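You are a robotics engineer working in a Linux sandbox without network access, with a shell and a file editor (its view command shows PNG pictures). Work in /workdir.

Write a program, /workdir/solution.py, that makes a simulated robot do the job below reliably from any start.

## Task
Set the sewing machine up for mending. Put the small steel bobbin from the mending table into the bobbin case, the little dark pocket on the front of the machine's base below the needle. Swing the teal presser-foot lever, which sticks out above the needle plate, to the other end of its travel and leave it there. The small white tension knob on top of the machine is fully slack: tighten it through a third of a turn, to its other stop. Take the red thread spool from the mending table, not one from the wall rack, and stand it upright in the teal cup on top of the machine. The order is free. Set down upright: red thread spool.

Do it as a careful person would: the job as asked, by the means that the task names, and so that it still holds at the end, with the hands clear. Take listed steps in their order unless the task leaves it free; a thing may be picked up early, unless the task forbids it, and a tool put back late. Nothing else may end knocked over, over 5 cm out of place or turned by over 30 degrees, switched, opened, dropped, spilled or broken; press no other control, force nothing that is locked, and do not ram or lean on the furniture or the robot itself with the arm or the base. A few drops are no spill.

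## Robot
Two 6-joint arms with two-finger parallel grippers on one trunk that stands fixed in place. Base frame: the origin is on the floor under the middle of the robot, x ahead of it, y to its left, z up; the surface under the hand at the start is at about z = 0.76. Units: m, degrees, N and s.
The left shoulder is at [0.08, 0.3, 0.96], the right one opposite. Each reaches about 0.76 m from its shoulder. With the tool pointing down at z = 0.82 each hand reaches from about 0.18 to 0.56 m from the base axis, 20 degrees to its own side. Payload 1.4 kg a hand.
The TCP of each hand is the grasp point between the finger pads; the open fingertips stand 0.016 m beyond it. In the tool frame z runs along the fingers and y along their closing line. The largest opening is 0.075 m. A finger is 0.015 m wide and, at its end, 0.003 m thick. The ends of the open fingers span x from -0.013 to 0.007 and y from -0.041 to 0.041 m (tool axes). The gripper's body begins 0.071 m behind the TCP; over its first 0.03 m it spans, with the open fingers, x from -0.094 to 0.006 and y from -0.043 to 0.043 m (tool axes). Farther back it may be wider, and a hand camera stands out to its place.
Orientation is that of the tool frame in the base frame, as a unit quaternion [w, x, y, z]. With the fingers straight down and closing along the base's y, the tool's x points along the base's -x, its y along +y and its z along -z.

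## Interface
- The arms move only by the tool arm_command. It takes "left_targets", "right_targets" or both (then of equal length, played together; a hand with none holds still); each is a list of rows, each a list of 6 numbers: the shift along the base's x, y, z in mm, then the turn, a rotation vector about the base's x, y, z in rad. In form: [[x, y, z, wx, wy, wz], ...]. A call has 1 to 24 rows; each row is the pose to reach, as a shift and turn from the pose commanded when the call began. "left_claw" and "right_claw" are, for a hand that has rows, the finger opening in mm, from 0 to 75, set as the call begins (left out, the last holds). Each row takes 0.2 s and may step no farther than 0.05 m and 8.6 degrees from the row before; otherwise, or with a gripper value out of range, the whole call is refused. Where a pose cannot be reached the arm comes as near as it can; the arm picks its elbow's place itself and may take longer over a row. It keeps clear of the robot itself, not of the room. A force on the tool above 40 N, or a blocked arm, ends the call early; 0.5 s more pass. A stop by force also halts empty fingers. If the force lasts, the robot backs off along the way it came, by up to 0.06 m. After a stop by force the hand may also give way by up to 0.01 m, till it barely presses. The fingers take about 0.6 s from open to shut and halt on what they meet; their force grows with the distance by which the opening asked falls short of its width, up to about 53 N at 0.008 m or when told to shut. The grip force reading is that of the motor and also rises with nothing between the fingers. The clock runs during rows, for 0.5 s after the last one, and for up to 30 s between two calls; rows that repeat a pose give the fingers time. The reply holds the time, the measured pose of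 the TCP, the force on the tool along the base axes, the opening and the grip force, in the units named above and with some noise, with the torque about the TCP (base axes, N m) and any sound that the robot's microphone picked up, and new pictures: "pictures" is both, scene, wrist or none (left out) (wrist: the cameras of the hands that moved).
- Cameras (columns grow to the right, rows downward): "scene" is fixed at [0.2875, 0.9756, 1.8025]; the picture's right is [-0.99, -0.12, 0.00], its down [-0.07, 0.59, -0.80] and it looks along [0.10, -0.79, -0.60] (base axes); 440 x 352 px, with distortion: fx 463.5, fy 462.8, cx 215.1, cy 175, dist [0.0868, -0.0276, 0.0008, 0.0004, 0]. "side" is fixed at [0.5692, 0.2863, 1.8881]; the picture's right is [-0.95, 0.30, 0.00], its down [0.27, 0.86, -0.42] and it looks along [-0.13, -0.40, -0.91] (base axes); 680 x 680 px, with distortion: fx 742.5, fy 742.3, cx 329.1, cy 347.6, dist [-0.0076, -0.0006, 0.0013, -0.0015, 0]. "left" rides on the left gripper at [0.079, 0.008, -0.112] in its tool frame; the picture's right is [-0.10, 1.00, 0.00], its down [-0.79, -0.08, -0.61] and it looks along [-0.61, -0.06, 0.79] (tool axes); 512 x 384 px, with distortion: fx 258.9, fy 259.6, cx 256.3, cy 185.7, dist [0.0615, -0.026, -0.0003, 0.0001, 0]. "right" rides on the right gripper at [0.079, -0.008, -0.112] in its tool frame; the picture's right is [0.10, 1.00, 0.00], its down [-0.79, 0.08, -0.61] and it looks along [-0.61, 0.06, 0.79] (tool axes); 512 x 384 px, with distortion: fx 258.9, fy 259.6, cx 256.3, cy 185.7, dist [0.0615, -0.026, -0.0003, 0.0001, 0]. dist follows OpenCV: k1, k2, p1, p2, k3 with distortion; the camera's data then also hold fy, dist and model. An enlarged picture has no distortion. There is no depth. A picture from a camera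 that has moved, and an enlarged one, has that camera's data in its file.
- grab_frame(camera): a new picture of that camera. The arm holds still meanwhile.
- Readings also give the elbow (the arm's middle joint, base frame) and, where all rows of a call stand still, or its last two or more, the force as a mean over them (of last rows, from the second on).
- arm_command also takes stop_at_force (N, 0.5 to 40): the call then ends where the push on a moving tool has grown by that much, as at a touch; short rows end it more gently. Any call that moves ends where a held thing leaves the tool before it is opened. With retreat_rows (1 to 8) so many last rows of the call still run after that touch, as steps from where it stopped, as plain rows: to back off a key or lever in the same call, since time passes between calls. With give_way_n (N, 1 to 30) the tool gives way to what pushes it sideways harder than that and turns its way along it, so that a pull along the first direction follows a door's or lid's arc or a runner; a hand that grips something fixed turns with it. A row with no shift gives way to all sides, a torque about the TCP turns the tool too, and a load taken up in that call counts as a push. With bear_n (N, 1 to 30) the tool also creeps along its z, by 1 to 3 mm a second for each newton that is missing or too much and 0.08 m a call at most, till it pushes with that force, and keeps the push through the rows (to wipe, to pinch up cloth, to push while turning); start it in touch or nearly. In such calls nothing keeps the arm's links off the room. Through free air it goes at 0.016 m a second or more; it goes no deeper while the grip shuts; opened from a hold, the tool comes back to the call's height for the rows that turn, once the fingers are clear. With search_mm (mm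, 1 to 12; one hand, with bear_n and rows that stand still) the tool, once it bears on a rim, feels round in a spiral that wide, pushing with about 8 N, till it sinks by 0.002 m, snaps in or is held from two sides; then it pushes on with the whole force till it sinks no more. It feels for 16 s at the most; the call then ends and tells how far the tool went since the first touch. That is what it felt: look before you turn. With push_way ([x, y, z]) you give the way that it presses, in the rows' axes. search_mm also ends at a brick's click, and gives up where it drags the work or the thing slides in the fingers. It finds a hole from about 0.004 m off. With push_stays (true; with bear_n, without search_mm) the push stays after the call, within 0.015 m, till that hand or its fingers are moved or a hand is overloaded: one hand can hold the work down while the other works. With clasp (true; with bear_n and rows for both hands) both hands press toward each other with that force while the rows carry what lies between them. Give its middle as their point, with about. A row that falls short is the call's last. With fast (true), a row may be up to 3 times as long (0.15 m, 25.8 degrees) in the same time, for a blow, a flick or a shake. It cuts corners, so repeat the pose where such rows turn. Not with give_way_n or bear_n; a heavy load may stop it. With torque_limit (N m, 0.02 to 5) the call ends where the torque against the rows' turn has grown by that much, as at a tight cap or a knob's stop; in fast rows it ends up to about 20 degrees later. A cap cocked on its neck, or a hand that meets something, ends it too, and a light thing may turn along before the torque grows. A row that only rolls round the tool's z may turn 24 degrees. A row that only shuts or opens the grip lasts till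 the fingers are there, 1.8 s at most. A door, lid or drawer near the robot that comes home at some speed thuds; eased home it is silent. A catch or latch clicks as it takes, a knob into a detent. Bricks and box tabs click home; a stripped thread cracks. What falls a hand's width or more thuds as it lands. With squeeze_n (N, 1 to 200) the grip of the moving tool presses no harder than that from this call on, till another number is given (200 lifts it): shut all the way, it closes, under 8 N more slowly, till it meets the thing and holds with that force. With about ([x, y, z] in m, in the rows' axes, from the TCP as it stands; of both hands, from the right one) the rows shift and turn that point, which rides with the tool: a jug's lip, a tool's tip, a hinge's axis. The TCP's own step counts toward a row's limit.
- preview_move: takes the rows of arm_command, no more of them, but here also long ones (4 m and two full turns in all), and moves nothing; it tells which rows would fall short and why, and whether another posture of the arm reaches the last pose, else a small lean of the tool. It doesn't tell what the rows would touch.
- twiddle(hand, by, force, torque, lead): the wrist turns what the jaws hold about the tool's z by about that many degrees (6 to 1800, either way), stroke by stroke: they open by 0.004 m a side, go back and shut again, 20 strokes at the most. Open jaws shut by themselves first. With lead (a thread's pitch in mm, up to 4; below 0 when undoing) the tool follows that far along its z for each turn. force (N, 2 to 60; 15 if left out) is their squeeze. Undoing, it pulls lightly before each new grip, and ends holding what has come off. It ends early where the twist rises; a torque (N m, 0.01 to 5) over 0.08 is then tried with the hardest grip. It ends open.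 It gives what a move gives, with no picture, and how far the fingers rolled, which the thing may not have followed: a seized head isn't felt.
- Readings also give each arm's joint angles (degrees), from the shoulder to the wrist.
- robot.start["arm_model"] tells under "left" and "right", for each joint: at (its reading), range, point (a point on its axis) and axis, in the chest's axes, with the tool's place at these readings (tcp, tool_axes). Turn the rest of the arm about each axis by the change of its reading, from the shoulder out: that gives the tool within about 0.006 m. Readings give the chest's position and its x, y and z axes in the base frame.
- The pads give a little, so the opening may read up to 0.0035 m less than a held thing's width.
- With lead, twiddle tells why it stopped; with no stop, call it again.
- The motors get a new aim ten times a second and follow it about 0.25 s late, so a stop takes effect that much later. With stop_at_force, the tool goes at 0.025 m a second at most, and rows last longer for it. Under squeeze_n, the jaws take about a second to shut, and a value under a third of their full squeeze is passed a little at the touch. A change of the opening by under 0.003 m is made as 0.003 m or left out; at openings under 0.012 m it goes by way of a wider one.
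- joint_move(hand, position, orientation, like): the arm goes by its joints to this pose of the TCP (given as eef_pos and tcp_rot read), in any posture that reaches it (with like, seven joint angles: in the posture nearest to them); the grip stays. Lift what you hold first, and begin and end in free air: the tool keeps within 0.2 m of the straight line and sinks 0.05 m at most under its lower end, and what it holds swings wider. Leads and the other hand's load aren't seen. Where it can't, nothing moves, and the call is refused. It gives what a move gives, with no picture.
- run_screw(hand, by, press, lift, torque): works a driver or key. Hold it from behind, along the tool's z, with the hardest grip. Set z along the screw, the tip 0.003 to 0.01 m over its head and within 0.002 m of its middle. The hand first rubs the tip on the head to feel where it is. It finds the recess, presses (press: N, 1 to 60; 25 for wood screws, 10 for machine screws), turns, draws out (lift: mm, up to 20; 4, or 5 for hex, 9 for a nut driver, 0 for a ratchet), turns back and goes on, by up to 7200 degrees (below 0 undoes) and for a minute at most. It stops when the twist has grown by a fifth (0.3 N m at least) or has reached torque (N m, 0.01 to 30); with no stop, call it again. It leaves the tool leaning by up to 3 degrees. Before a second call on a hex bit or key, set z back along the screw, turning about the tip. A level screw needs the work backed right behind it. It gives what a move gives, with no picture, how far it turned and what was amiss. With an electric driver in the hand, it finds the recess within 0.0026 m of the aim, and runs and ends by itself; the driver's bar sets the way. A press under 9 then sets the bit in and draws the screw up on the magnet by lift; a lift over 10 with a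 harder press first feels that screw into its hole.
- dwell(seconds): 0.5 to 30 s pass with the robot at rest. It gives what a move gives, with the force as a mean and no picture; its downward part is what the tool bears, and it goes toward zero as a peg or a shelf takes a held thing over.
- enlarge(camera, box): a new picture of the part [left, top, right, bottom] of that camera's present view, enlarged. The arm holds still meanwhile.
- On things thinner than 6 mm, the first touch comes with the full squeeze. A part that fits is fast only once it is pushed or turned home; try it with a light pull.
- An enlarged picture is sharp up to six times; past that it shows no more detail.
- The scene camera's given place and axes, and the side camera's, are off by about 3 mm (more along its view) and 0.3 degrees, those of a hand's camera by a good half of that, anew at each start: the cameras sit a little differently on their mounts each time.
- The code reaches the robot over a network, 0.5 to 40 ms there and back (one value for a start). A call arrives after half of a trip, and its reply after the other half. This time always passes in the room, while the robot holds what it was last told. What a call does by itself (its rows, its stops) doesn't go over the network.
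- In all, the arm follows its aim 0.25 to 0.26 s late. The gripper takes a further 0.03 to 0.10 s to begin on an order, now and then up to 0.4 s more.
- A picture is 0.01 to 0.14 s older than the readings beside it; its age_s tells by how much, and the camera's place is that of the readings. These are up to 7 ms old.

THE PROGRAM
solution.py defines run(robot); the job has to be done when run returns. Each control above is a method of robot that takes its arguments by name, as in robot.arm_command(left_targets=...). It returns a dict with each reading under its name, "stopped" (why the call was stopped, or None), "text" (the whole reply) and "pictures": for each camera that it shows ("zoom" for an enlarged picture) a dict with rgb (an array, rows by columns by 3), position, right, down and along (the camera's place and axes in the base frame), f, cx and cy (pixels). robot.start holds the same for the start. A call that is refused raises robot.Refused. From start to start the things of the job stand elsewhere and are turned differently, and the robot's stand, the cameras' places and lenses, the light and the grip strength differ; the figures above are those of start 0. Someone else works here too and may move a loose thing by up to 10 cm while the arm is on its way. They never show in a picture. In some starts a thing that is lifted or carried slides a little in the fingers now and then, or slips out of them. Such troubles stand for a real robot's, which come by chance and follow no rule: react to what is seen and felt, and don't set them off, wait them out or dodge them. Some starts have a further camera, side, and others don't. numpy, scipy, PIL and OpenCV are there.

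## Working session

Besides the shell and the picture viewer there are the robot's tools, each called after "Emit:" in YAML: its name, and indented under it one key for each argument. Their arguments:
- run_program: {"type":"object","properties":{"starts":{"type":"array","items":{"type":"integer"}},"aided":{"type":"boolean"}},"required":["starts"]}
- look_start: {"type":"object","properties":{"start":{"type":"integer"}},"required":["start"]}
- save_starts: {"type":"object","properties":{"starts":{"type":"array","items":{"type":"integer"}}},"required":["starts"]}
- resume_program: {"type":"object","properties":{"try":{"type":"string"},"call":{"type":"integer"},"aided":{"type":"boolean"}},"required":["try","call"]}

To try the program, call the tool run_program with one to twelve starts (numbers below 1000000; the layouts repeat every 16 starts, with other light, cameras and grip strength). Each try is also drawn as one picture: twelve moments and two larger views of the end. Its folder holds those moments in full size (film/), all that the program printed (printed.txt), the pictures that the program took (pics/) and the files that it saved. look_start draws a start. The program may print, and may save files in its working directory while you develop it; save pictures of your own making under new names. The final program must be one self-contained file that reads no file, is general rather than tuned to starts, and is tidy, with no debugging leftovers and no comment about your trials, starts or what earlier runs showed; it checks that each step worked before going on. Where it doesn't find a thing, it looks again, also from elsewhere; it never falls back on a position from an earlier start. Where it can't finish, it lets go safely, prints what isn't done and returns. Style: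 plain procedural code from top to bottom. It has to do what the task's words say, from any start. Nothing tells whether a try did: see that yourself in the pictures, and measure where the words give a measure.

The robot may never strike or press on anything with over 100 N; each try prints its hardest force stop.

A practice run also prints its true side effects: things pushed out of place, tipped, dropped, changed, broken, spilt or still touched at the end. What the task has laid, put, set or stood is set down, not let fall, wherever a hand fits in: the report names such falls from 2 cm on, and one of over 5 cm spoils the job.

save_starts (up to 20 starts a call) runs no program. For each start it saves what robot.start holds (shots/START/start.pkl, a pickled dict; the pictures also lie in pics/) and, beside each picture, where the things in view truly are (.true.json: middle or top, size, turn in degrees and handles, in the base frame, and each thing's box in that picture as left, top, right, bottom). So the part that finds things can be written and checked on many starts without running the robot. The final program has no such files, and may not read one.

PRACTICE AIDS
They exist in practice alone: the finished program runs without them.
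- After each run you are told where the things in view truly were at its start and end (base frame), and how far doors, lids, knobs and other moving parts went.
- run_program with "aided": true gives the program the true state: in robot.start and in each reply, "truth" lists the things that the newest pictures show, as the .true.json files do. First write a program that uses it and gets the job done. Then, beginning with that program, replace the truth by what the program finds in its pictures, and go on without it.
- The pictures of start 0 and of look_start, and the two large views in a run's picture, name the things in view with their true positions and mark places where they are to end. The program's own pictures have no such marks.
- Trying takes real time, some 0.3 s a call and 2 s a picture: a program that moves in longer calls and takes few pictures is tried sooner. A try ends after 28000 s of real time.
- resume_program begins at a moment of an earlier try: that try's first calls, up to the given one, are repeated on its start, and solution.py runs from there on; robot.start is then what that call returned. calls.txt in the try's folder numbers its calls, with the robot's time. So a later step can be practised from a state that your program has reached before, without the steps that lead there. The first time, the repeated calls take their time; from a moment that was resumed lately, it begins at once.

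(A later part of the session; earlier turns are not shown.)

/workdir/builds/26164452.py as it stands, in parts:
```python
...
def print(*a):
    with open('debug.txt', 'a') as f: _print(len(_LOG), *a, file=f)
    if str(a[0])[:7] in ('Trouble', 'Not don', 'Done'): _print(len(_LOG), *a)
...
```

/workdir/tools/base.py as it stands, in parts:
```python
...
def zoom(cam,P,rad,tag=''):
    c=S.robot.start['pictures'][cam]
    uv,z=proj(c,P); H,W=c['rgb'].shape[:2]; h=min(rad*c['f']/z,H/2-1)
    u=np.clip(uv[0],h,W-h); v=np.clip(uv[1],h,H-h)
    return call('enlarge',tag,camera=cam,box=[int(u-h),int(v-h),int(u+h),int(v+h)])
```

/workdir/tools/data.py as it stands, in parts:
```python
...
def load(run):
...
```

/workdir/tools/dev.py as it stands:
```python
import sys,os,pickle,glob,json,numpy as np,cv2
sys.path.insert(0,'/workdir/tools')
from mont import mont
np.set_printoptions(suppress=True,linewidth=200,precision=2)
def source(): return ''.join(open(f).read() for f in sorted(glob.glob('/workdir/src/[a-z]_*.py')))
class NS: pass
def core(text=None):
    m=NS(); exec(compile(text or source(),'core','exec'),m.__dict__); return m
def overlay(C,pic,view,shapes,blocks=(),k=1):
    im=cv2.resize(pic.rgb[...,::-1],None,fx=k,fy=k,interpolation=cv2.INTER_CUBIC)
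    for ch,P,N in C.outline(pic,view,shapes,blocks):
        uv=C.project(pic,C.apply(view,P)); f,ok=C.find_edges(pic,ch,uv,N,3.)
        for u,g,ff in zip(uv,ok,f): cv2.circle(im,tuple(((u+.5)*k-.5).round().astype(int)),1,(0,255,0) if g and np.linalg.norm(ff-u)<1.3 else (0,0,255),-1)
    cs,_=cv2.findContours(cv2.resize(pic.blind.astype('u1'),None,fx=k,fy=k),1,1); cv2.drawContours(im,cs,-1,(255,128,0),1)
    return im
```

```bash
cd /workdir && cat src/g_things.py; cat exp/lay.py; cat tools/logwrap.py tools/build.py
```

```text
# ---------------------------------------------------------------- taking and holding a loose thing

APPROACH = ((0.05, 0.085), (0.03, 0.035), (0.0, 0.0))


def clearance(pose, opening, boxes):
    """The least distance between the hand with its camera and some boxes."""
    camera = solid(0, (-10, rounded(-15, 15, -170, -140)), (95, rounded(-22, 22, -140, -100)))
    parts = np.linspace(0, 1, 9)[:, None, None, None]
    points = np.vstack([(body * parts + body[:, None] * (1 - parts)).reshape(-1, 3)
                        for body in gripper_bodies(opening) + [camera]])
    points, boxes = apply(pose, points), np.array(boxes)
    return length(np.maximum(0, np.maximum(boxes[:, :1] - points, points - boxes[:, 1:])), axis=2).min()


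def grasp_pose(thing, lying, values, yaw, tilt):
    """The tool pose that has a thing on the table between the fingers."""
    if not lying:
        return hand_pose((values[0], values[1], thing.grip_height), yaw, tilt, thing.grip_point)
    axis = frame(turn=values[2] * UP)[:3, 0]
    along = (thing.grip_height - thing.height / 2) * np.cos(values[2] - np.radians(yaw)) * axis
    return hand_pose(along + (values[0], values[1], thing.radius), yaw, tilt, (0, 0, 0.0215 - thing.radius))


def grasp_options(arm, lying, values, tilt):
    """The ways to take a thing, as (cost, yaw, tilt); a lying one is best taken along it, from behind."""
    natural = heading(arm, np.r_[values[:2], 0])
    if not lying:
        return [(0.0001 * abs(offset), natural + offset, tilt) for offset in range(-90, 91, 5)]
    options = []
    for quarter in range(4):
        offset = (np.degrees(values[2]) + 90 * quarter - natural + 180) % 360 - 180
        options += [(0.0002 * tilt + 0.00002 * abs(offset) + 0.008 * (quarter % 2), natural + offset, tilt)
                    for tilt in (-15, -5, 5, 15, 30, 45) if abs(offset) < 110]
    return options


def best_grasp(arm, thing, lying, values, tilt):
    """The yaw and tilt at which the hand gets at a thing with room to spare; None if there is none."""
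    boxes = arm.obstacles + [[body.min(0), body.max(0)] for body in MACHINE_BOXES + FITTINGS]
    boxes.append(apply(inverse(arm.machine), ROBOT_STAND))
    options = []
    for cost, yaw, tilt in grasp_options(arm, lying, values, tilt):
        poses = [backed(grasp_pose(thing, lying, values, yaw, tilt), *offsets) for offsets in APPROACH]
        if plan(arm, poses, 0.05) is not None:
            room = min(clearance(pose, opening_for(thing, lying, values, yaw), boxes) for pose in poses)
            options += [(min(room, 0.025) - cost, yaw, tilt)] if room > 0 else []
    print("  grasp", lying, len(options), options and max(options))
    return max(options)[1:] if options else None


def opening_for(thing, lying, values, yaw):
    by_its_ends = lying and abs(np.sin(values[2] - np.radians(yaw))) > 0.7
    return max(thing.opening, min(thing.height + 0.03, 0.075)) if by_its_ends else thing.opening


def holding(arm):
    return arm.load is not None and arm.load.thing.widths[0] < arm.gap < arm.load.thing.widths[1]


def grip(arm, thing, pose):
    """Shut the fingers on a thing that has this pose, and lift it a little."""
    set_grip(arm, 0, 30)
    pose = inverse(tool_pose(arm)) @ pose
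    pose[1, 3] -= apply(pose, thing.height / 2 * UP)[1]
    arm.load = Record(thing=thing, pose=pose, seen=False)
    DEV_LOAD(arm, "gripped")
    move(arm, shifted(tool_pose(arm), 0.022 * UP), step=0.006, free=False)


def pick_up(arm, thing, tilt):
    """Find a thing on the table, take it and lift it."""
    lying, values = survey(arm, thing)
    grasp = best_grasp(arm, thing, lying, values, tilt)
    if grasp is None:
        raise Trouble(f"the hand cannot get at the {thing.name}")
    yaw, tilt = grasp
    set_grip(arm, opening_for(thing, lying, values, yaw))
    arm.belief[THING] = values
    arm.covariance[THING] = arm.covariance[:, THING] = 0
    arm.covariance[THING, THING] = np.diag([0.008, 0.008, 0.15]) ** 2
    for stage, offsets in enumerate(APPROACH):
        pose = grasp_pose(thing, lying, arm.belief[THING], yaw, tilt)
        move(arm, backed(pose, *offsets), step=0.008 if stage else 0.025)
        if not track(arm, thing, lying):
            move(arm, *[backed(pose, *offsets) for offsets in APPROACH[stage::-1]], step=0.012)
            raise Trouble(f"the {thing.name} is no longer where it was")
    x, y, angle = arm.belief[THING]
    settle(arm, grasp_pose(thing, lying, (x, y, angle), yaw, tilt), thing.grip_point)
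    square_to_jaws = np.radians(yaw + 90 * round(abs(np.sin(angle - np.radians(yaw)))))
    grip(arm, thing, on_table(thing, lying, (x, y, square_to_jaws)))
    watch_load(arm)
    DEV_LOAD(arm, "lifted")
    move(arm, shifted(tool_pose(arm), 0.06 * UP))


def load_pose(arm):
    """Where the held thing is in the machine's frame."""
    return tool_pose(arm) @ arm.load.pose


def upright_tilt(arm):
    """The tilt of the hand at which the held thing is upright."""
    return np.degrees(np.arctan2(-arm.load.pose[0, 2], -arm.load.pose[2, 2]))


def lean(pose):
    return np.degrees(np.arccos(min(pose[2, 2], 1)))


def watch_load(arm):
    """Check that the thing is still held, and look at it and at the machine behind it."""
    thing = arm.load.thing
    if not holding(arm):
        raise Trouble(f"the {thing.name} is not between the fingers")
    find_load(arm, look_closer(arm, look(arm), load_pose(arm)[:3, 3], 0.02 + thing.height / 2))


def free_place(arm, thing, tilt):
    """A clear place on the table, near the arm's shoulder or else where the thing was, and a yaw to get at it."""
    sign = 1 if arm.side == "left" else -1
    places = [(x, sign * y - arm.machine[1, 3]) for y in (0.12, 0.07, 0.17, 0.02, 0.22) for x in (-0.27, -0.22)]
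    places = [place for place in places if all(length(np.mean(box, 0)[:2] - place) > 0.07 for box in arm.obstacles)]
    for x, y in places + [arm.belief[THING][:2]]:
        grasp = best_grasp(arm, thing, False, (x, y, 0), tilt)
        if grasp is not None:
            return (x, y, 0), grasp[0]
    raise Trouble(f"there is no room on the table for the {thing.name}")


def put_down(arm):
    """Set the held thing on the table: upright if the hand can turn it so far, else lying."""
    thing, tilt = arm.load.thing, upright_tilt(arm)
    tilt = np.clip(tilt if tilt < thing.table_tilt + thing.rights_from else tilt - 90, 5, thing.table_tilt)
    place, yaw = free_place(arm, thing, tilt)
    pose = hand_pose(place, yaw, tilt, apply(arm.load.pose, thing.height / 2 * UP))
    pose[2, 3] -= min(apply(pose @ arm.load.pose, bulk(thing, 0))[:, 2].min(), apply(pose, TIP)[2] - 0.002)
    print("  put down", place, yaw, tilt, lean(pose @ arm.load.pose))
    for height in (0.08, 0.02):
        move(arm, shifted(pose, height * UP))
        look(arm)
    move(arm, pose, step=0.004)
    DEV_LOAD(arm, "table")
    let_go(arm, 0.025)
    move(arm, backed(pose, *APPROACH[0]))


def let_go(arm, wider):
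    """Open the fingers by so much and draw them up and away."""
    set_grip(arm, min(arm.gap + wider, 0.075))
    arm.load = None
    move(arm, backed(tool_pose(arm), 0.005, 0.02), step=0.005, free=False)


# ---------------------------------------------------------------- setting the spool and the bobbin in their places

def over_place(arm, aim, height, ahead=0.0):
    """The tool pose that has the held thing's foot at a height over the floor of its place."""
    tilt = np.clip(upright_tilt(arm), *aim.tilts)
    return hand_pose(arm.load.thing.floor + (ahead, 0, height), aim.yaw, tilt, arm.load.pose[:3, 3])


def check_lean(arm, aim):
    if lean(over_place(arm, aim, 0) @ arm.load.pose) > aim.most_lean:
        raise Trouble(f"the {arm.load.thing.name} sits askew in the fingers")


def bring_near(arm, aim):
    """Carry the held thing to just before its place; gives the pose there."""
    check_lean(arm, aim)
    near = backed(over_place(arm, aim, arm.load.thing.depth), 0.05, 0.025)
    front = near.copy()
    front[0, 3] = min(-0.17, near[0, 3] - 0.03)
    for pose in (front, near):
        move(arm, pose)
        watch_load(arm)
        DEV_LOAD(arm, "near")
    return near


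def hover(arm, aim, heights, ahead=0.0):
    """Bring the held thing down to just over the rim of its place, looking on the way."""
    for height, step in zip(heights, (0.012, 0.004)):
        check_lean(arm, aim)
        move(arm, over_place(arm, aim, arm.load.thing.depth + height, ahead), step=step)
        watch_load(arm)
        DEV_LOAD(arm, "hover")
    return over_place(arm, aim, arm.load.thing.depth + heights[-1], ahead)


def seated(arm, thing, near):
    """Whether the hand's camera sees the thing stand upright in its place, from one of a few poses."""
    for back, up in ((0, 0), (0.02, 0.02), (0.05, 0.03)):
        move(arm, backed(near, back, up))
        closer = look_closer(arm, look(arm), thing.floor + thing.height / 2 * UP, 0.02 + thing.height / 2)
        view = camera_view(arm, closer, arm.belief)
        fit = match(without_gripper(arm, closer), thing.seated_shapes, thing.blocks + thing.holder,
                    lambda values: view @ frame(thing.floor + values[:3], values[3:]), np.zeros(6),
                    np.diag([0.003, 0.003, 0.001, 0.015, 0.015, 0.001]) ** 2, 3000, 5)
        print("  seated", fit.values * [1000, 1000, 1000, 57, 57, 57], fit.hits, round(fit.share, 2), round(fit.surprise, 1))
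        if fit.share > 0.6 and fit.hits >= 12 and fit.surprise < 4.5:
            return True
    return False


def spool_aim(arm):
    """How the hand goes to the cup: as little tilted as the arm's reach allows."""
    yaw = heading(arm, CUP_FLOOR)
    for tilt in range(60, 80):
        angles = posture(arm, hand_pose(CUP_FLOOR + 0.084 * UP, yaw, tilt))
        if angles is not None and angles[2] > np.radians(38):
            break
    return Record(yaw=yaw, tilts=(tilt, 80), most_lean=22)


def lower_spool(arm, aim):
    """Bring the spool's foot down to the floor of the cup; if it rests on the rim, lift it and aim anew."""
    for ahead in (-0.001, -0.003, 0.001):
        settle(arm, hover(arm, aim, (0.027, 0.015), ahead), arm.load.pose[:3, 3], 0.001, (0, 1, 0))
        move(arm, over_place(arm, aim, CUP_DEPTH - 0.006, ahead),
             over_place(arm, aim, 0, -0.01 * load_pose(arm)[0, 2]), step=0.003, free=False)
        DEV_LOAD(arm, "down")
        if holding(arm) and load_pose(arm)[2, 3] < CUP_FLOOR[2] + 0.009:
            return
        move(arm, shifted(tool_pose(arm), 0.012 * UP), step=0.004)
    raise Trouble("the spool does not go into the cup")


def place_spool(arm):
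    aim = spool_aim(arm)
    pick_up(arm, SPOOL, min(aim.tilts[0], SPOOL.table_tilt))
    near = bring_near(arm, aim)
    lower_spool(arm, aim)
    let_go(arm, 0.025)
    if not seated(arm, SPOOL, near):
        raise Trouble("the spool is not seen upright in the cup")


def lower_bobbin(arm, aim):
    """Bring the bobbin as deep into its case as the finger tips, which stay above the rim, allow."""
    for _ in range(3):
        settle(arm, hover(arm, aim, (0.016, 0.004)), arm.load.pose[:3, 3])
        DEV_LOAD(arm, "settled")
        lowest = over_place(arm, aim, 0)
        lowest[2, 3] += max(0, CASE_FLOOR[2] + CASE_DEPTH + 0.001 - apply(lowest, TIP)[2])
        for _ in range(2):
            if tool_pose(arm)[2, 3] > lowest[2, 3] + 0.002:
                move(arm, lowest, step=0.002)
        watch_load(arm)
        DEV_LOAD(arm, "down")
        foot = load_pose(arm)[:3, 3] - CASE_FLOOR
        if np.abs(foot[:2]).max() < 0.003 and foot[2] < CASE_DEPTH + 0.001 and lean(load_pose(arm)) < aim.most_lean:
            return
        move(arm, shifted(tool_pose(arm), 0.012 * UP), step=0.004)
    raise Trouble("the bobbin does not go into its case")


def place_bobbin(arm):
    aim = Record(yaw=-5, tilts=(42, 56), most_lean=15)
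    pick_up(arm, BOBBIN, BOBBIN.table_tilt)
    near = bring_near(arm, aim)
    lower_bobbin(arm, aim)
    let_go(arm, 0.01)
    if not seated(arm, BOBBIN, near):
        over_rim = hand_pose(CASE_FLOOR + (0.003, 0, CASE_DEPTH + 0.002), aim.yaw, BOBBIN.table_tilt, TIP)
        set_grip(arm, 0.036)
        move(arm, shifted(over_rim, 0.02 * UP))
        look(arm)
        move(arm, over_rim, step=0.004)
        grip(arm, BOBBIN, frame(CASE_FLOOR))
        raise Trouble("the bobbin does not lie flat in its case")


def DEV_LOAD(arm, tag=""):
    if "truth" not in arm.robot.start:
        return print("  ", tag, "foot", (load_pose(arm)[:3, 3] - arm.load.thing.floor) * 1000, "tilt", round(lean(load_pose(arm))), "gap", arm.gap)
    thing = arm.load.thing
    truth = {t["name"]: t for t in arm.robot.grab_frame(camera=arm.side).get("truth", [])}
    start = {t["name"]: t for t in arm.robot.start.get("truth", [])}
    name = "red thread spool" if thing is SPOOL else "wound bobbin"
    pose = load_pose(arm)
    if name in truth and "sewing machine tension dial" in start:
        centre = np.array(truth[name]["centre"]) - start["sewing machine tension dial"]["pivot"] + KNOB
        print("  ", tag, "foot", (pose[:3, 3] - thing.floor) * 1000, "est-true", (apply(pose, thing.height / 2 * UP) - centre) * 1000,
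              "tilt", round(lean(pose)), truth[name]["tilt"], "gap", arm.gap)


# ---------------------------------------------------------------- the job

def get_clear(arm):
    """Put back on the table what the hand still holds, or else loosen its grip, and withdraw it."""
    for _ in range(3):
        try:
            if holding(arm):
                withdraw(arm)
                watch_load(arm)
                put_down(arm)
            elif arm.gap < 0.04:
                arm.load = None
                set_grip(arm, arm.gap + 0.015)
            arm.load = None
            withdraw(arm)
            return
        except (Trouble, arm.robot.Refused) as trouble:
            print(f"Trouble in withdrawing: {trouble}")
    raise Trouble(f"the {arm.side} hand does not get clear")


def attempt(name, step, arm, tries):
    """Do a step, if need be anew, and bring the arm back to rest; tells whether the step is done."""
    done = False
    for _ in range(tries):
        try:
            step(arm)
            done = True
        except (Trouble, arm.robot.Refused) as trouble:
            print(f"Trouble with the {name}: {trouble}")
        get_clear(arm)
        if done:
            break
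    park(arm)
    return done


def run(robot):
    not_done = ["tension knob", "red spool", "presser-foot lever", "bobbin"]
    try:
        left, right = get_ready(robot)
        steps = [(turn_knob, max(left, right, key=knob_stroke), 2), (place_spool, right, 7),
                 (swing_lever, left, 2), (place_bobbin, left, 7)]
        for name, (step, arm, tries) in zip(list(not_done), steps):
            if attempt(name, step, arm, tries):
                not_done.remove(name)
    except (Trouble, robot.Refused) as trouble:
        print(f"Trouble: {trouble}")
    print("Not done: " + ", ".join(not_done) if not_done else "Done: the machine is set up.")
# dev: lay each thing on its side once
def turn_knob(arm): pass
def swing_lever(arm): pass
_dropped = []
_near = bring_near
def bring_near(arm, aim):
    thing = arm.load.thing
    if thing.name not in _dropped:
        _dropped.append(thing.name)
        rng = np.random.default_rng(int(abs(arm.angles).sum() * 1e6))
        p = tool_pose(arm); up = shifted(p, 0.06 * UP); move(arm, up)
        for _ in range(3000):
            place = np.r_[rng.uniform(-0.26, -0.15), np.clip(arm.belief[THING][1] + rng.uniform(-0.04, 0.04), -0.13, 0.2), rng.uniform(0, 6.28)]
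            lie = on_table(thing, True, place) @ frame(turn=rng.uniform(0, 6.28) * UP)
            goal = lie @ inverse(arm.load.pose)
            camera = solid(0, (-10, rounded(-15, 15, -170, -140)), (95, rounded(-22, 22, -140, -100)))
            low = apply(goal, np.vstack(gripper_bodies(arm.gap + 0.02) + [camera]))[:, 2].min()
            if low < -0.012 or goal[2, 2] > -0.15 or length(difference(goal, up)[3:]) > 2: continue
            goal[2, 3] += max(0.003, 0.004 - low)
            boxes = arm.obstacles + [[b.min(0), b.max(0)] for b in MACHINE_BOXES + FITTINGS] + [apply(inverse(arm.machine), ROBOT_STAND)]
            if clearance(goal, 0.05, boxes) > 0.02 and plan(arm, [shifted(goal, 0.09 * UP), goal]) is not None: break
        print("laying", place * [1000, 1000, 57], low)
        move(arm, shifted(goal, 0.09 * UP)); look(arm); move(arm, goal, step=0.01)
        set_grip(arm, arm.gap + 0.02); arm.load = None
        move(arm, shifted(goal, -0.03 * goal[:3, 2]), shifted(goal, -0.03 * goal[:3, 2] + 0.08 * UP), step=0.01)
        t = {t["name"]: t for t in arm.robot.grab_frame(camera="side").get("truth", [])}.get("red thread spool" if thing is SPOOL else "wound bobbin")
        print("laid", t and ((np.array(t["centre"]) - arm.machine[:3, 3]) * 1000, t["tilt"], t["yaw"]))
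        raise Trouble("laid down")
    return _near(arm, aim)
import pickle, traceback
np.set_printoptions(suppress=True, linewidth=200, precision=1)
_LOG = []
_print = print
def print(*a):
    with open('debug.txt', 'a') as f: _print(len(_LOG), *a, file=f)
    if str(a[0])[:7] in ('Trouble', 'Not don', 'Done'): _print(len(_LOG), *a)
class _Robot:
    def __init__(self, robot):
        self.robot, self.start, self.Refused = robot, robot.start, robot.Refused
        _LOG.append(dict(name='start', args={}, reply=robot.start))
    def __getattr__(self, name):
        def call(**k):
            r = getattr(self.robot, name)(**k)
            kept = dict(r)
            if kept.get('pictures'):
                kept['pictures'] = {n: dict(p, rgb=None, png=cv2.imencode('.png', p['rgb'])[1]) for n, p in r['pictures'].items()}
            _LOG.append(dict(name=name, args=k, reply=kept))
            return r
        return call
_run = run
def run(robot):
    try:
        _run(_Robot(robot))
    except Exception:
        traceback.print_exc(file=__import__('sys').stdout)
    finally:
        pickle.dump(_LOG, open('log.pkl', 'wb'))
import sys; sys.path.insert(0,'/workdir/tools')
from dev import source
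s=source()
args=sys.argv[1:]
if args and args[0]!='final':
    for a in args:
        if a!='log': s+='\n\n'+open(a).read()
    s+='\n\n'+open('/workdir/tools/logwrap.py').read()
import time; b=time.strftime('%d%H%M%S'); s=s.replace("name='start',","name='start', build='%s',"%b); open('/workdir/builds/%s.py'%b,'w').write(s)
open('/workdir/solution.py','w').write(s); compile(s,'solution.py','exec'); print(len(s.splitlines()),'lines')
```

```bash
cd /workdir && ls runs/018_start5 && grep -v candidate runs/018_start5/debug.txt | cut -c1-220
```

```text
calls.txt
debug.txt
film
film.png
log.pkl
pics
printed.txt
solution.py
8 machine [600.9 -44.3 752.8]
13 machine [600.9 -44.3 752.8]
22   obstacles [-190. -290.   55.] [-198. -246.   55.] [-232.    78.    11.7] [-204. -260.   55.] [-194. -302.   55.] [-322. -334.   55.] [-234.    72.    11.7]
22   grasp False 7 (0.021500000000000002, np.float64(73.04306764967616), 60)
26   track red spool [-300.7  -64.3   -0. ] 97 0.99 1.2
29   track red spool [-300.   -64.1    0. ] 17 0.1 1.3
30 Trouble with the red spool: the red spool is no longer where it was
37   obstacles [-190. -290.   55.] [-198. -246.   55.] [-232.    78.    11.7] [-204. -260.   55.] [-194. -302.   55.] [-322. -336.   55.] [-360. -162.   55.] [-234.    74.    11.7]
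37   grasp False 2 (np.float64(0.0026689500717244903), np.float64(55.585846310385875), 60)
41   track red spool [-260.  -151.5   -0. ] 97 0.97 0.7
44   track red spool [-259.  -151.4   -0. ] 152 0.93 0.6
47   track red spool [-257.1 -150.     0. ] 125 0.8 3.9
50    gripped foot [-275.9  -60.9 -294. ] est-true [ 5.1 -0.9 -0.5] tilt 0 0 gap 0.0275
53     load fit [-0.5  0.2  0.2  0.1 -0.  -0.2] 78 0.99 0.4
54    lifted foot [-278.6  -60.6 -274.3] est-true [ 2.6 -0.5  0.2] tilt 0 0 gap 0.0275
56 laying [-180.1 -122.2  145.3] -0.0069210061663742654
62 laid (array([-183.9, -123.7,   21.2]), 90, -123.0)
62 Trouble with the red spool: laid down
70   obstacles [-190. -290.   55.] [-198. -246.   55.] [-232.    78.    11.7] [-230.    80.    11.7] [-194. -302.   55.] [-204. -260.   55.] [-322. -334.   55.] [-360. -158.   55.] [-234.    72.    11.7]
70   grasp True 7 (np.float64(0.017923412530910985), np.float64(-33.04171439810503), 30)
74   track red spool [-180.6 -117.2  145.9] 156 0.95 0.3
77   track red spool [-180.4 -117.4  146. ] 145 0.94 0.5
80   track red spool [-180.1 -117.8  146.2] 127 0.85 1.2
86    gripped foot [-223.1  -12.8 -279.7] est-true [0.9 0.2 0.3] tilt 90 90 gap 0.027
89     load fit [-0.5 -0.3  0.2  0.3 -0.1  0.4] 82 0.95 0.8
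90    lifted foot [-225.5  -13.4 -260.4] est-true [0.4 0.4 0.5] tilt 90 90 gap 0.027
91 Trouble with the red spool: the red spool sits askew in the fingers
95     load fit [-0.3  0.4  0.1 -0.1 -0.3 -0.1] 75 0.87 0.5
95   grasp False 25 (0.0235, np.float64(48.49681416958889), np.float64(29.24471471560109))
95   put down (-0.27, np.float64(-0.07565067556650953), 0) 48.49681416958889 29.24471471560109 90.0
101    table foot [-308.8   -6.8 -277.5] est-true [ 1.7 -1.5  0.5] tilt 90 94 gap 0.027
111   obstacles [-190. -290.   55.] [-198. -246.   55.] [-232.    78.    11.7] [-204. -260.   55.] [-194. -302.   55.] [-322. -338.   55.] [-234.    74.    11.7]
111   grasp True 15 (np.float64(0.027717443997493457), np.float64(47.75716245782573), -15)
115   track red spool [-271.3  -75.9   47.9] 155 0.98 0.4
118   track red spool [-271.   -75.5   47.6] 152 0.96 0.6
121   track red spool [-271.   -74.8   48.1] 138 0.86 0.9
126    gripped foot [-310.1   -4.7 -279.7] est-true [ 0.4 -0.3  0.3] tilt 90 90 gap 0.027
129     load fit [-0.2 -0.3  0.1  0.1 -0.6 -0.1] 88 0.92 0.6
130    lifted foot [-313.2   -6.5 -260.6] est-true [ 0.2 -1.   1.2] tilt 90 89 gap 0.027
134     load fit [ 3.8  0.2  1.7 -0.  -0.   0.2] 97 0.85 2.8
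135    near foot [-184.1  -16.4   42.4] est-true [-1.2 -1.6 -2.1] tilt 0 179 gap 0.027
138     load fit [ 0.3 -0.   0.3  0.   0.3 -0. ] 107 0.94 0.4
139    near foot [-44.9 -13.   43. ] est-true [-0.3 -0.2 -0.5] tilt 1 180 gap 0.027
142     load fit [-0.   0.4 -0.2  0.1  0.2 -0. ] 103 0.91 0.5
143    hover foot [-1.7 -1.2 44.7] est-true [-0.7 -0.2 -0.8] tilt 0 180 gap 0.027
146     load fit [-0.3 -0.1  0.1  0.  -0.1 -0. ] 103 0.92 0.3
147    hover foot [-0.2 -0.9 28.2] est-true [ 0.1 -0.8 -0.3] tilt 1 179 gap 0.027
149    down foot [ 0.4  1.4 -0.4] est-true [-0.5  0.3 -0.9] tilt 0 180 gap 0.027
154   seated [-1.9  4.4 -0.2 -0.  -0.1 -0. ] 85 0.96 1.6
165   obstacles [-204. -260.   55.] [-194. -302.   55.]
165   grasp False 22 (0.0245, np.float64(-45.22715825833585), 48)
169   track bobbin [-229.4   81.1   -0. ] 169 0.85 0.2
172   track bobbin [-228.6   80.3   -0. ] 177 0.88 0.8
175   track bobbin [-228.    80.1   -0. ] 199 0.99 1.6
182    gripped foot [-124.   -66.9  -34. ] est-true [ 3.  -1.9 -0.1] tilt 0 1 gap 0.0168
185     load fit [-0.4 -0.6 -0.2 -0.3 -0.5  0.3] 177 0.87 0.9
186    lifted foot [-126.   -65.   -14.2] est-true [ 2.9 -1.  -0.4] tilt 1 0 gap 0.0168
188 laying [-195.9  117.6  230.3] -0.01013910363686258
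194 laid (array([-210.9,  100.3,   13.2]), 180, 144.0)
194 Trouble with the bobbin: laid down
202   obstacles [-204. -260.   55.] [-194. -302.   55.]
202   grasp False 35 (0.025, np.float64(-35.577896268122316), 48)
206   track bobbin [-206.6  105.3    0. ] 166 0.84 0.2
209   track bobbin [-205.9  104.5    0. ] 178 0.86 0.7
212   track bobbin [-205.6  104.3    0. ] 200 0.99 0.4
214    gripped foot [-101.7  -43.4  -34. ] est-true [ 2.3 -0.4 -0.1] tilt 0 179 gap 0.0168
217     load fit [-0.5 -0.3 -0.2 -0.4 -0.1  0.4] 176 0.87 0.8
218    lifted foot [-102.3  -43.8  -11.8] est-true [ 1.7 -0.8  0.1] tilt 0 179 gap 0.0168
222     load fit [ 0.4  0.3  0.2 -0.2 -0.   0.2] 168 0.83 0.5
223    near foot [-80.3   2.9  36.7] est-true [ 1.7 -0.2 -0.5] tilt 0 179 gap 0.0168
226     load fit [ 0.2 -0.3 -0.4 -0.  -0.1  0.1] 172 0.84 0.4
227    near foot [-50.8   2.9  38. ] est-true [ 1.1 -0.2 -0.1] tilt 1 179 gap 0.0168
230     load fit [-0.4  0.5  0.1 -0.  -0.   0. ] 178 0.88 0.6
231    hover foot [-0.1 -0.1 28.7] est-true [ 1.9 -0.3 -0.4] tilt 1 179 gap 0.0168
234     load fit [-0.1 -0.2  0.  -0.1  0.   0.1] 182 0.9 0.2
235    hover foot [-0.6  0.4 17.6] est-true [1.4 0.4 0.5] tilt 1 179 gap 0.0168
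236    settled foot [-0.6  0.4 17.6] est-true [1.4 0.4 0.5] tilt 1 179 gap 0.0168
239     load fit [ 0.3  0.1 -0.   0.1 -0.  -0.1] 165 0.81 0.2
240    down foot [1.2 0.2 7.2] est-true [1.2 0.1 0.1] tilt 1 179 gap 0.0168
245   seated [ 0.2  0.   0.2 -0.  -0.1 -0. ] 63 1.0 0.3
249 Done: the machine is set up.
```

```bash
cd /workdir && grep -v candidate runs/018_start9/debug.txt | cut -c1-220; echo ------; grep -v candidate runs/018_start15/debug.txt | cut -c1-220
```

```text
8 machine [647.8 -50.  756.5]
13 machine [647.8 -50.  756.5]
22   obstacles [-190. -290.   55.] [-198. -246.   55.] [-194.    48.    11.7] [-200. -250.   55.] [-188. -290.   55.] [-192.    50.    11.7] [-180. -300.   55.] [-188. -260.   55.] [-182.    46.    11.7]
22   grasp False 26 (0.025, np.float64(24.542787284308353), 62)
26   track red spool [-194.5  -71.8    0. ] 94 0.99 0.4
29   track red spool [-194.6  -71.9    0. ] 12 0.07 0.3
30 Trouble with the red spool: the red spool is no longer where it was
37   obstacles [-190. -290.   55.] [-198. -246.   55.] [-192.    50.    11.7] [-200. -250.   55.] [-188. -290.   55.] [-192.    50.    11.7] [-180. -300.   55.] [-190. -258.   55.] [-182.    46.    11.7]
37   grasp False 28 (0.025, np.float64(15.174658250989113), 62)
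41   track red spool [-209.4 -148.3    0. ] 90 0.97 0.3
44   track red spool [-209.4 -147.7    0. ] 146 0.9 0.4
47   track red spool [-208.6 -147.6   -0. ] 153 0.97 0.6
51    gripped foot [-228.8  -56.9 -294. ] est-true [ 0.2  0.1 -0.5] tilt 0 0 gap 0.0278
54     load fit [-0.5  0.1 -0.5  0.  -0.  -0.1] 72 0.96 0.5
55    lifted foot [-229.8  -57.  -272.1] est-true [-0.7 -1.   0.4] tilt 0 0 gap 0.0278
57 laying [-213.9 -130.    77.1] -0.011707219498767917
63 laid (array([-220.8, -131. ,   17.5]), 90, 168.0)
63 Trouble with the red spool: laid down
70   obstacles [-190. -290.   55.] [-198. -246.   55.] [-192.    50.    11.7] [-200. -250.   55.] [-188. -290.   55.] [-192.    50.    11.7] [-180. -298.   55.] [-190. -256.   55.] [-182.    46.    11.7]
70   grasp True 12 (np.float64(0.026804150313500103), np.float64(77.80271907417041), -15)
74   track red spool [-220.9 -133.    77.7] 149 0.95 0.4
77   track red spool [-220.9 -132.7   77.5] 140 0.88 0.3
80   track red spool [-220.8 -131.5   77.4] 146 0.91 0.8
84    gripped foot [-246.7  -68.4 -279.7] est-true [ 1.1 -0.5  0.3] tilt 90 90 gap 0.027
87     load fit [ 1.6  0.3  0.   0.1 -0.5 -0.2] 76 0.99 1.2
88    lifted foot [-250.   -70.1 -261.2] est-true [-0.3 -1.2  1. ] tilt 90 90 gap 0.027
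92     load fit [-0.6 -0.4  0.   0.1  0.1 -0.2] 70 0.92 0.7
93    near foot [-183.6  -14.8   43.2] est-true [-0.6 -0.6 -1.3] tilt 1 1 gap 0.027
96     load fit [-0.1  0.1 -0.6  0.  -0.1 -0.1] 70 0.92 0.4
97    near foot [-51.  -12.1  44.9] est-true [-1.1  0.  -0.6] tilt 0 1 gap 0.027
100     load fit [-0.1  0.5 -0.3 -0.  -0.   0.1] 73 0.96 0.6
101    hover foot [ 0.9  1.1 42.9] est-true [-0.2  0.3 -0.6] tilt 0 1 gap 0.027
104     load fit [-0.1 -0.6  0.2  0.   0.  -0.1] 73 0.97 0.7
105    hover foot [ 0.4 -0.  25.4] est-true [-0.2  0.3 -0.1] tilt 1 2 gap 0.027
107    down foot [-1.6  0.3  1.5] est-true [-0.7  1.4  1. ] tilt 0 0 gap 0.027
112   seated [-2.7 -1.6 -0.1  0.2 -0.1 -0. ] 90 0.99 1.1
124   obstacles [-180. -300.   55.] [-190. -258.   55.]
124   grasp False 31 (0.025, np.float64(-36.984922335593744), 48)
128   track bobbin [-189.4   52.2    0. ] 168 0.85 0.4
131   track bobbin [-188.6   51.1   -0. ] 189 0.9 0.7
134   track bobbin [-187.9   51.4    0. ] 201 1.0 0.7
136    gripped foot [-82.1 -93.5 -34. ] est-true [ 1.9 -0.5 -0.1] tilt 0 2 gap 0.0172
139     load fit [-0.7  0.8 -0.3  0.6 -1.4 -0.7] 170 0.84 1.9
140    lifted foot [-83.4 -91.9 -14.4] est-true [ 2.6 -0.8  0.4] tilt 1 2 gap 0.0172
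142 laying [-201.8   52.1  193.4] -0.16479022576975383
142 Trouble with the bobbin: the left arm does not reach
146     load fit [-0.1  0.   0.4  0.3 -0.2 -0.3] 162 0.8 0.6
146   grasp False 24 (0.024, np.float64(-39.44786231892757), np.float64(47.01911638430641))
146   put down (-0.27, np.float64(0.16995169534551952), 0) -39.44786231892757 47.01911638430641 1.6621895013424828
152    table foot [-166.6   24.4  -33.9] est-true [ 2.5 -2.5 -0.1] tilt 2 2 gap 0.0172
162   obstacles [-180. -300.   55.] [-190. -258.   55.]
162   grasp False 22 (0.0235, np.float64(-44.12249144794108), 48)
166   track bobbin [-273.3  173.7    0. ] 176 0.86 0.4
169   track bobbin [-272.7  172.7   -0. ] 170 0.85 0.6
172   track bobbin [-274.3  169.6   -0. ] 196 0.98 2.0
178    gripped foot [-168.9   24.1  -34. ] est-true [-0.9 -3.9 -0.1] tilt 0 1 gap 0.0172
181     load fit [-1.3  0.8  0.8 -0.5 -0.   0.5] 175 0.87 1.5
182    lifted foot [-168.3   26.4  -12.6] est-true [ 1.7 -1.7 -0.7] tilt 1 1 gap 0.0172
186     load fit [-0.5 -0.2  0.4 -0.2 -0.   0.2] 164 0.81 0.6
187    near foot [-78.5   4.7  37.8] est-true [ 0.5 -0.3 -0.3] tilt 0 0 gap 0.0172
190     load fit [ 0.2  0.3  0.4 -0.   0.1  0. ] 163 0.81 0.4
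191    near foot [-49.1   2.9  37.9] est-true [ 0.8 -0.1 -0.3] tilt 1 1 gap 0.0172
194     load fit [-0.  -0.1 -0.1  0.   0.  -0. ] 166 0.82 0.1
195    hover foot [ 0.5 -0.8 28.8] est-true [ 1.5  0.1 -0.4] tilt 1 1 gap 0.0172
198     load fit [-0.  -0.2 -0.3  0.   0.  -0. ] 159 0.78 0.3
199    hover foot [ 1.3  0.1 18.9] est-true [1.2 0.1 0.8] tilt 1 1 gap 0.0172
205    settled foot [-0.1  0.2 16.6] est-true [-0.2 -1.9  0.4] tilt 1 1 gap 0.0172
208     load fit [ 0.1 -0.   0.4  0.1 -0.1 -0.1] 160 0.79 0.3
209    down foot [1.7 1.2 9.8] est-true [0.7 0.1 0.6] tilt 1 1 gap 0.0172
214   seated [ 1.9  1.7  0.6  0.  -0.1 -0. ] 62 0.97 1.0
218 Done: the machine is set up.
------
8 machine [ 701.1 -103.2  756.7]
13 machine [ 701.1 -103.2  756.7]
22   obstacles [-198. -246.   55.] [-190. -290.   55.] [-154.    82.    11.7] [-190. -290.   55.] [-200. -250.   55.] [-360. -242.   55.] [-154.    86.    11.7]
22   grasp False 29 (0.024, np.float64(22.579702042147645), 62)
26   track red spool [-200.1   82.8    0. ] 92 0.94 0.4
29   track red spool [-197.1   84.3    0. ] 137 0.84 1.8
32   track red spool [-198.1   82.8    0. ] 154 0.95 0.8
34    gripped foot [-217.8  172.3 -294. ] est-true [ 3.2  1.3 -0.5] tilt 0 0 gap 0.029
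37     load fit [-0.4 -0.2 -0.4 -0.1 -0.1  0.3] 74 0.95 0.6
38    lifted foot [-218.2  171.2 -274. ] est-true [ 2.   0.2 -0.6] tilt 0 0 gap 0.029
40 laying [-259.4   63.6  319.6] -0.01038562240137454
46 laid (array([-263.1,   66.2,   17.3]), 90, -129.0)
46 Trouble with the red spool: laid down
46 Trouble in withdrawing: the right arm does not reach
46 Trouble in withdrawing: the right arm does not reach
46 Trouble in withdrawing: the right arm does not reach
46 Trouble: the right hand does not get clear
46 Not done: red spool, presser-foot lever, bobbin
```

```bash
cd /workdir && ls runs/018_start5/pics | grep -v json | tr '\n' ' '; sed -n 60,130p runs/018_start5/calls.txt | cut -c1-120
```

```text
000_left.png 000_right.png 000_scene.png 000_side.png 001_side.png 006_left.png 008_left.png 012_right.png 014_right.png 022_right.png 023_side.png 024_scene.png 025_zoom.png 029_right.png 030_zoom.png 032_right.png 033_zoom.png 040_right.png 041_zoom.png 042_side.png 043_scene.png 047_right.png 048_zoom.png 050_right.png 051_zoom.png 053_right.png 054_zoom.png 058_right.png 060_right.png 061_zoom.png 062_right.png 068_right.png 073_side.png 079_right.png 080_zoom.png 081_side.png 082_scene.png 085_right.png 086_zoom.png 089_right.png 090_zoom.png 092_right.png 093_zoom.png 100_right.png 103_right.png 104_zoom.png 105_right.png 110_right.png 111_zoom.png 113_right.png 115_right.png 118_right.png 126_right.png 127_zoom.png 128_side.png 129_scene.png 132_right.png 133_zoom.png 136_right.png 137_zoom.png 139_right.png 140_zoom.png 146_right.png 148_right.png 149_zoom.png 150_right.png 153_right.png 154_zoom.png 155_right.png 158_right.png 159_zoom.png 160_right.png 162_right.png 163_zoom.png 164_right.png 166_right.png 167_zoom.png 168_right.png 171_right.png 175_right.png 176_zoom.png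 186_left.png 187_zoom.png 188_side.png 189_scene.png 192_left.png 193_zoom.png 195_left.png 196_zoom.png 199_left.png 200_zoom.png 207_left.png 209_left.png 210_zoom.png 212_left.png 216_left.png 221_side.png 227_left.png 228_zoom.png 229_side.png 230_scene.png 233_left.png 234_zoom.png 236_left.png 237_zoom.png 239_left.png 240_zoom.png 243_left.png 245_left.png 246_zoom.png 247_left.png 250_left.png 251_zoom.png 252_left.png 254_left.png 255_zoom.png 256_left.png 258_left.png 259_zoom.png 260_left.png 262_left.png 263_zoom.png 264_left.png 265_left.png 267_left.png 268_zoom.png 269_left.png 274_left.png 275_zoom.png 60 79.5 s arm_command
61 79.5 s grab_frame
62 81.1 s arm_command
63 86.5 s arm_command
64 87.2 s arm_command
65 89.3 s arm_command
66 89.3 s grab_frame
67 89.4 s enlarge
68 90.1 s grab_frame
69 90.1 s grab_frame
70 92.7 s arm_command
71 94.8 s arm_command
72 94.8 s grab_frame
73 94.9 s enlarge
74 97.2 s arm_command
75 97.2 s grab_frame
76 97.3 s enlarge
77 99.4 s arm_command
78 99.4 s grab_frame
79 99.5 s enlarge
80 100.8 s arm_command
81 101.9 s arm_command
82 103.0 s arm_command
83 104.2 s arm_command
84 107.5 s arm_command
85 107.5 s grab_frame
86 109.0 s arm_command
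87 109.0 s grab_frame
88 109.1 s enlarge
89 109.3 s grab_frame
90 111.1 s arm_command
91 112.7 s arm_command
92 116.0 s arm_command
93 116.0 s grab_frame
94 116.1 s enlarge
95 119.2 s arm_command
96 119.3 s grab_frame
97 120.7 s arm_command
98 120.7 s grab_frame
99 122.5 s arm_command
100 122.5 s grab_frame
101 124.6 s arm_command
102 126.3 s arm_command
103 127.9 s arm_command
104 129.4 s arm_command
105 131.6 s arm_command
106 133.7 s arm_command
107 133.7 s grab_frame
108 133.8 s enlarge
109 134.4 s grab_frame
110 134.5 s grab_frame
111 137.2 s arm_command
112 140.0 s arm_command
113 140.0 s grab_frame
114 140.1 s enlarge
115 142.3 s arm_command
116 142.4 s grab_frame
117 142.4 s enlarge
118 144.5 s arm_command
119 144.5 s grab_frame
120 144.6 s enlarge
121 145.9 s arm_command
122 147.0 s arm_command
123 148.1 s arm_command
124 151.4 s arm_command
125 151.4 s grab_frame
126 153.0 s arm_command
127 153.0 s grab_frame
128 153.1 s enlarge
129 153.2 s grab_frame
130 154.6 s arm_command
```

```bash
cd /workdir && python3 - <<'E'
from PIL import Image
names=['048_zoom','051_zoom','061_zoom','080_zoom','086_zoom','090_zoom','093_zoom','104_zoom','127_zoom','133_zoom','137_zoom','176_zoom']
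ims=[Image.open(f'runs/018_start5/pics/{n}.png').convert('RGB') for n in names]
print([i.size for i in ims])
W,H=420,315
M=Image.new('RGB',(W*4,H*3))
for k,i in enumerate(ims): M.paste(i.resize((W,H)),((k%4)*W,(k//4)*H))
M.save('tmp/m.png')
E
```

```text
[(512, 384), (512, 384), (512, 384), (512, 384), (512, 384), (512, 384), (512, 384), (512, 384), (512, 384), (512, 384), (512, 384), (512, 384)]
```

View /workdir/tmp/m.png

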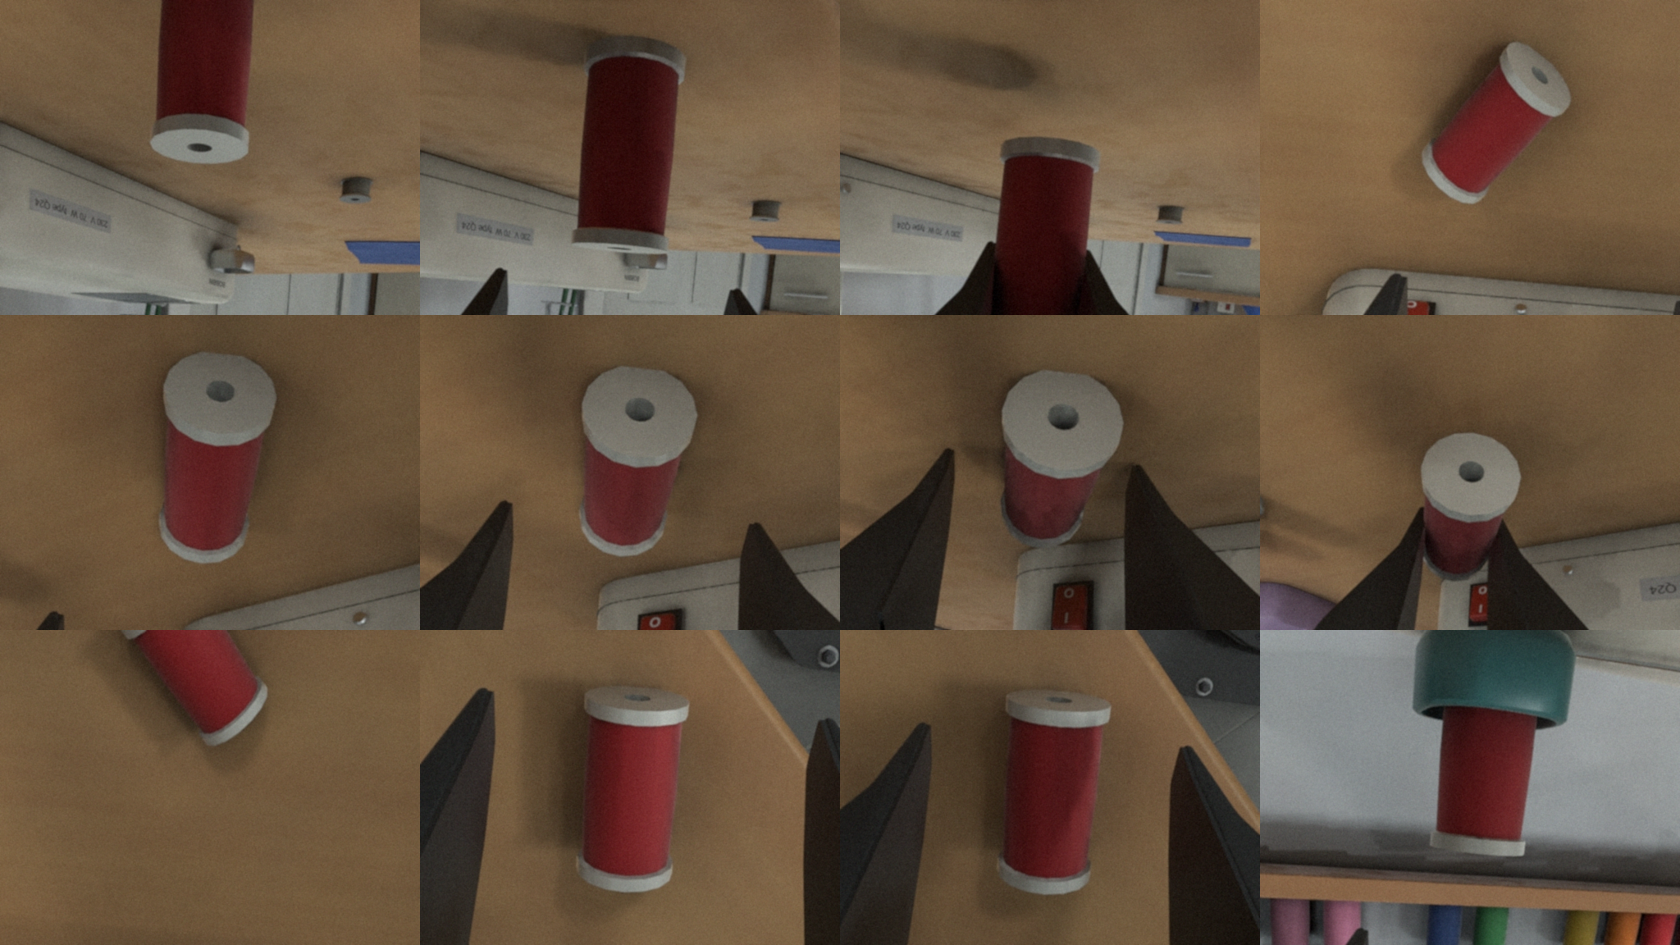

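```bash
cd /workdir && ls runs/018_start9/pics | grep zoom.png | tr '\n' ' '; python3 - <<'E'
from PIL import Image
import glob
fs=sorted(glob.glob('runs/018_start9/pics/*zoom.png'))
fs=[f for f in fs if 75<=int(f.split('/')[-1][:3])<=125][:8]
print(fs)
ims=[Image.open(f).convert('RGB') for f in fs]
W,H=420,315
M=Image.new('RGB',(W*4,H*2))
for k,i in enumerate(ims): M.paste(i.resize((W,H)),((k%4)*W,(k//4)*H))
M.save('tmp/m.png')
E
cat shots/0/pics/*side.true.json | python3 -c "
import json,sys
for t in json.load(sys.stdin):
    if 'spool' in t['name'] or 'bobbin' in t['name']: print(t)" | cut -c1-400
```

```text
023_zoom.png 030_zoom.png 033_zoom.png 040_zoom.png 047_zoom.png 050_zoom.png 053_zoom.png 062_zoom.png 079_zoom.png 086_zoom.png 089_zoom.png 092_zoom.png 101_zoom.png 107_zoom.png 111_zoom.png 115_zoom.png 119_zoom.png 129_zoom.png 140_zoom.png 142_zoom.png 147_zoom.png 151_zoom.png 154_zoom.png 159_zoom.png 167_zoom.png 183_zoom.png 189_zoom.png 192_zoom.png 196_zoom.png 205_zoom.png 211_zoom.png 215_zoom.png 219_zoom.png 223_zoom.png 234_zoom.png 240_zoom.png ['runs/018_start9/pics/079_zoom.png', 'runs/018_start9/pics/086_zoom.png', 'runs/018_start9/pics/089_zoom.png', 'runs/018_start9/pics/092_zoom.png', 'runs/018_start9/pics/101_zoom.png', 'runs/018_start9/pics/107_zoom.png', 'runs/018_start9/pics/111_zoom.png', 'runs/018_start9/pics/115_zoom.png']Traceback (most recent call last):
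  File "<string>", line 4, in <module>
    if 'spool' in t['name'] or 'bobbin' in t['name']: print(t)
                  ~^^^^^^^^
TypeError: string indices must be integers, not 'str'
```

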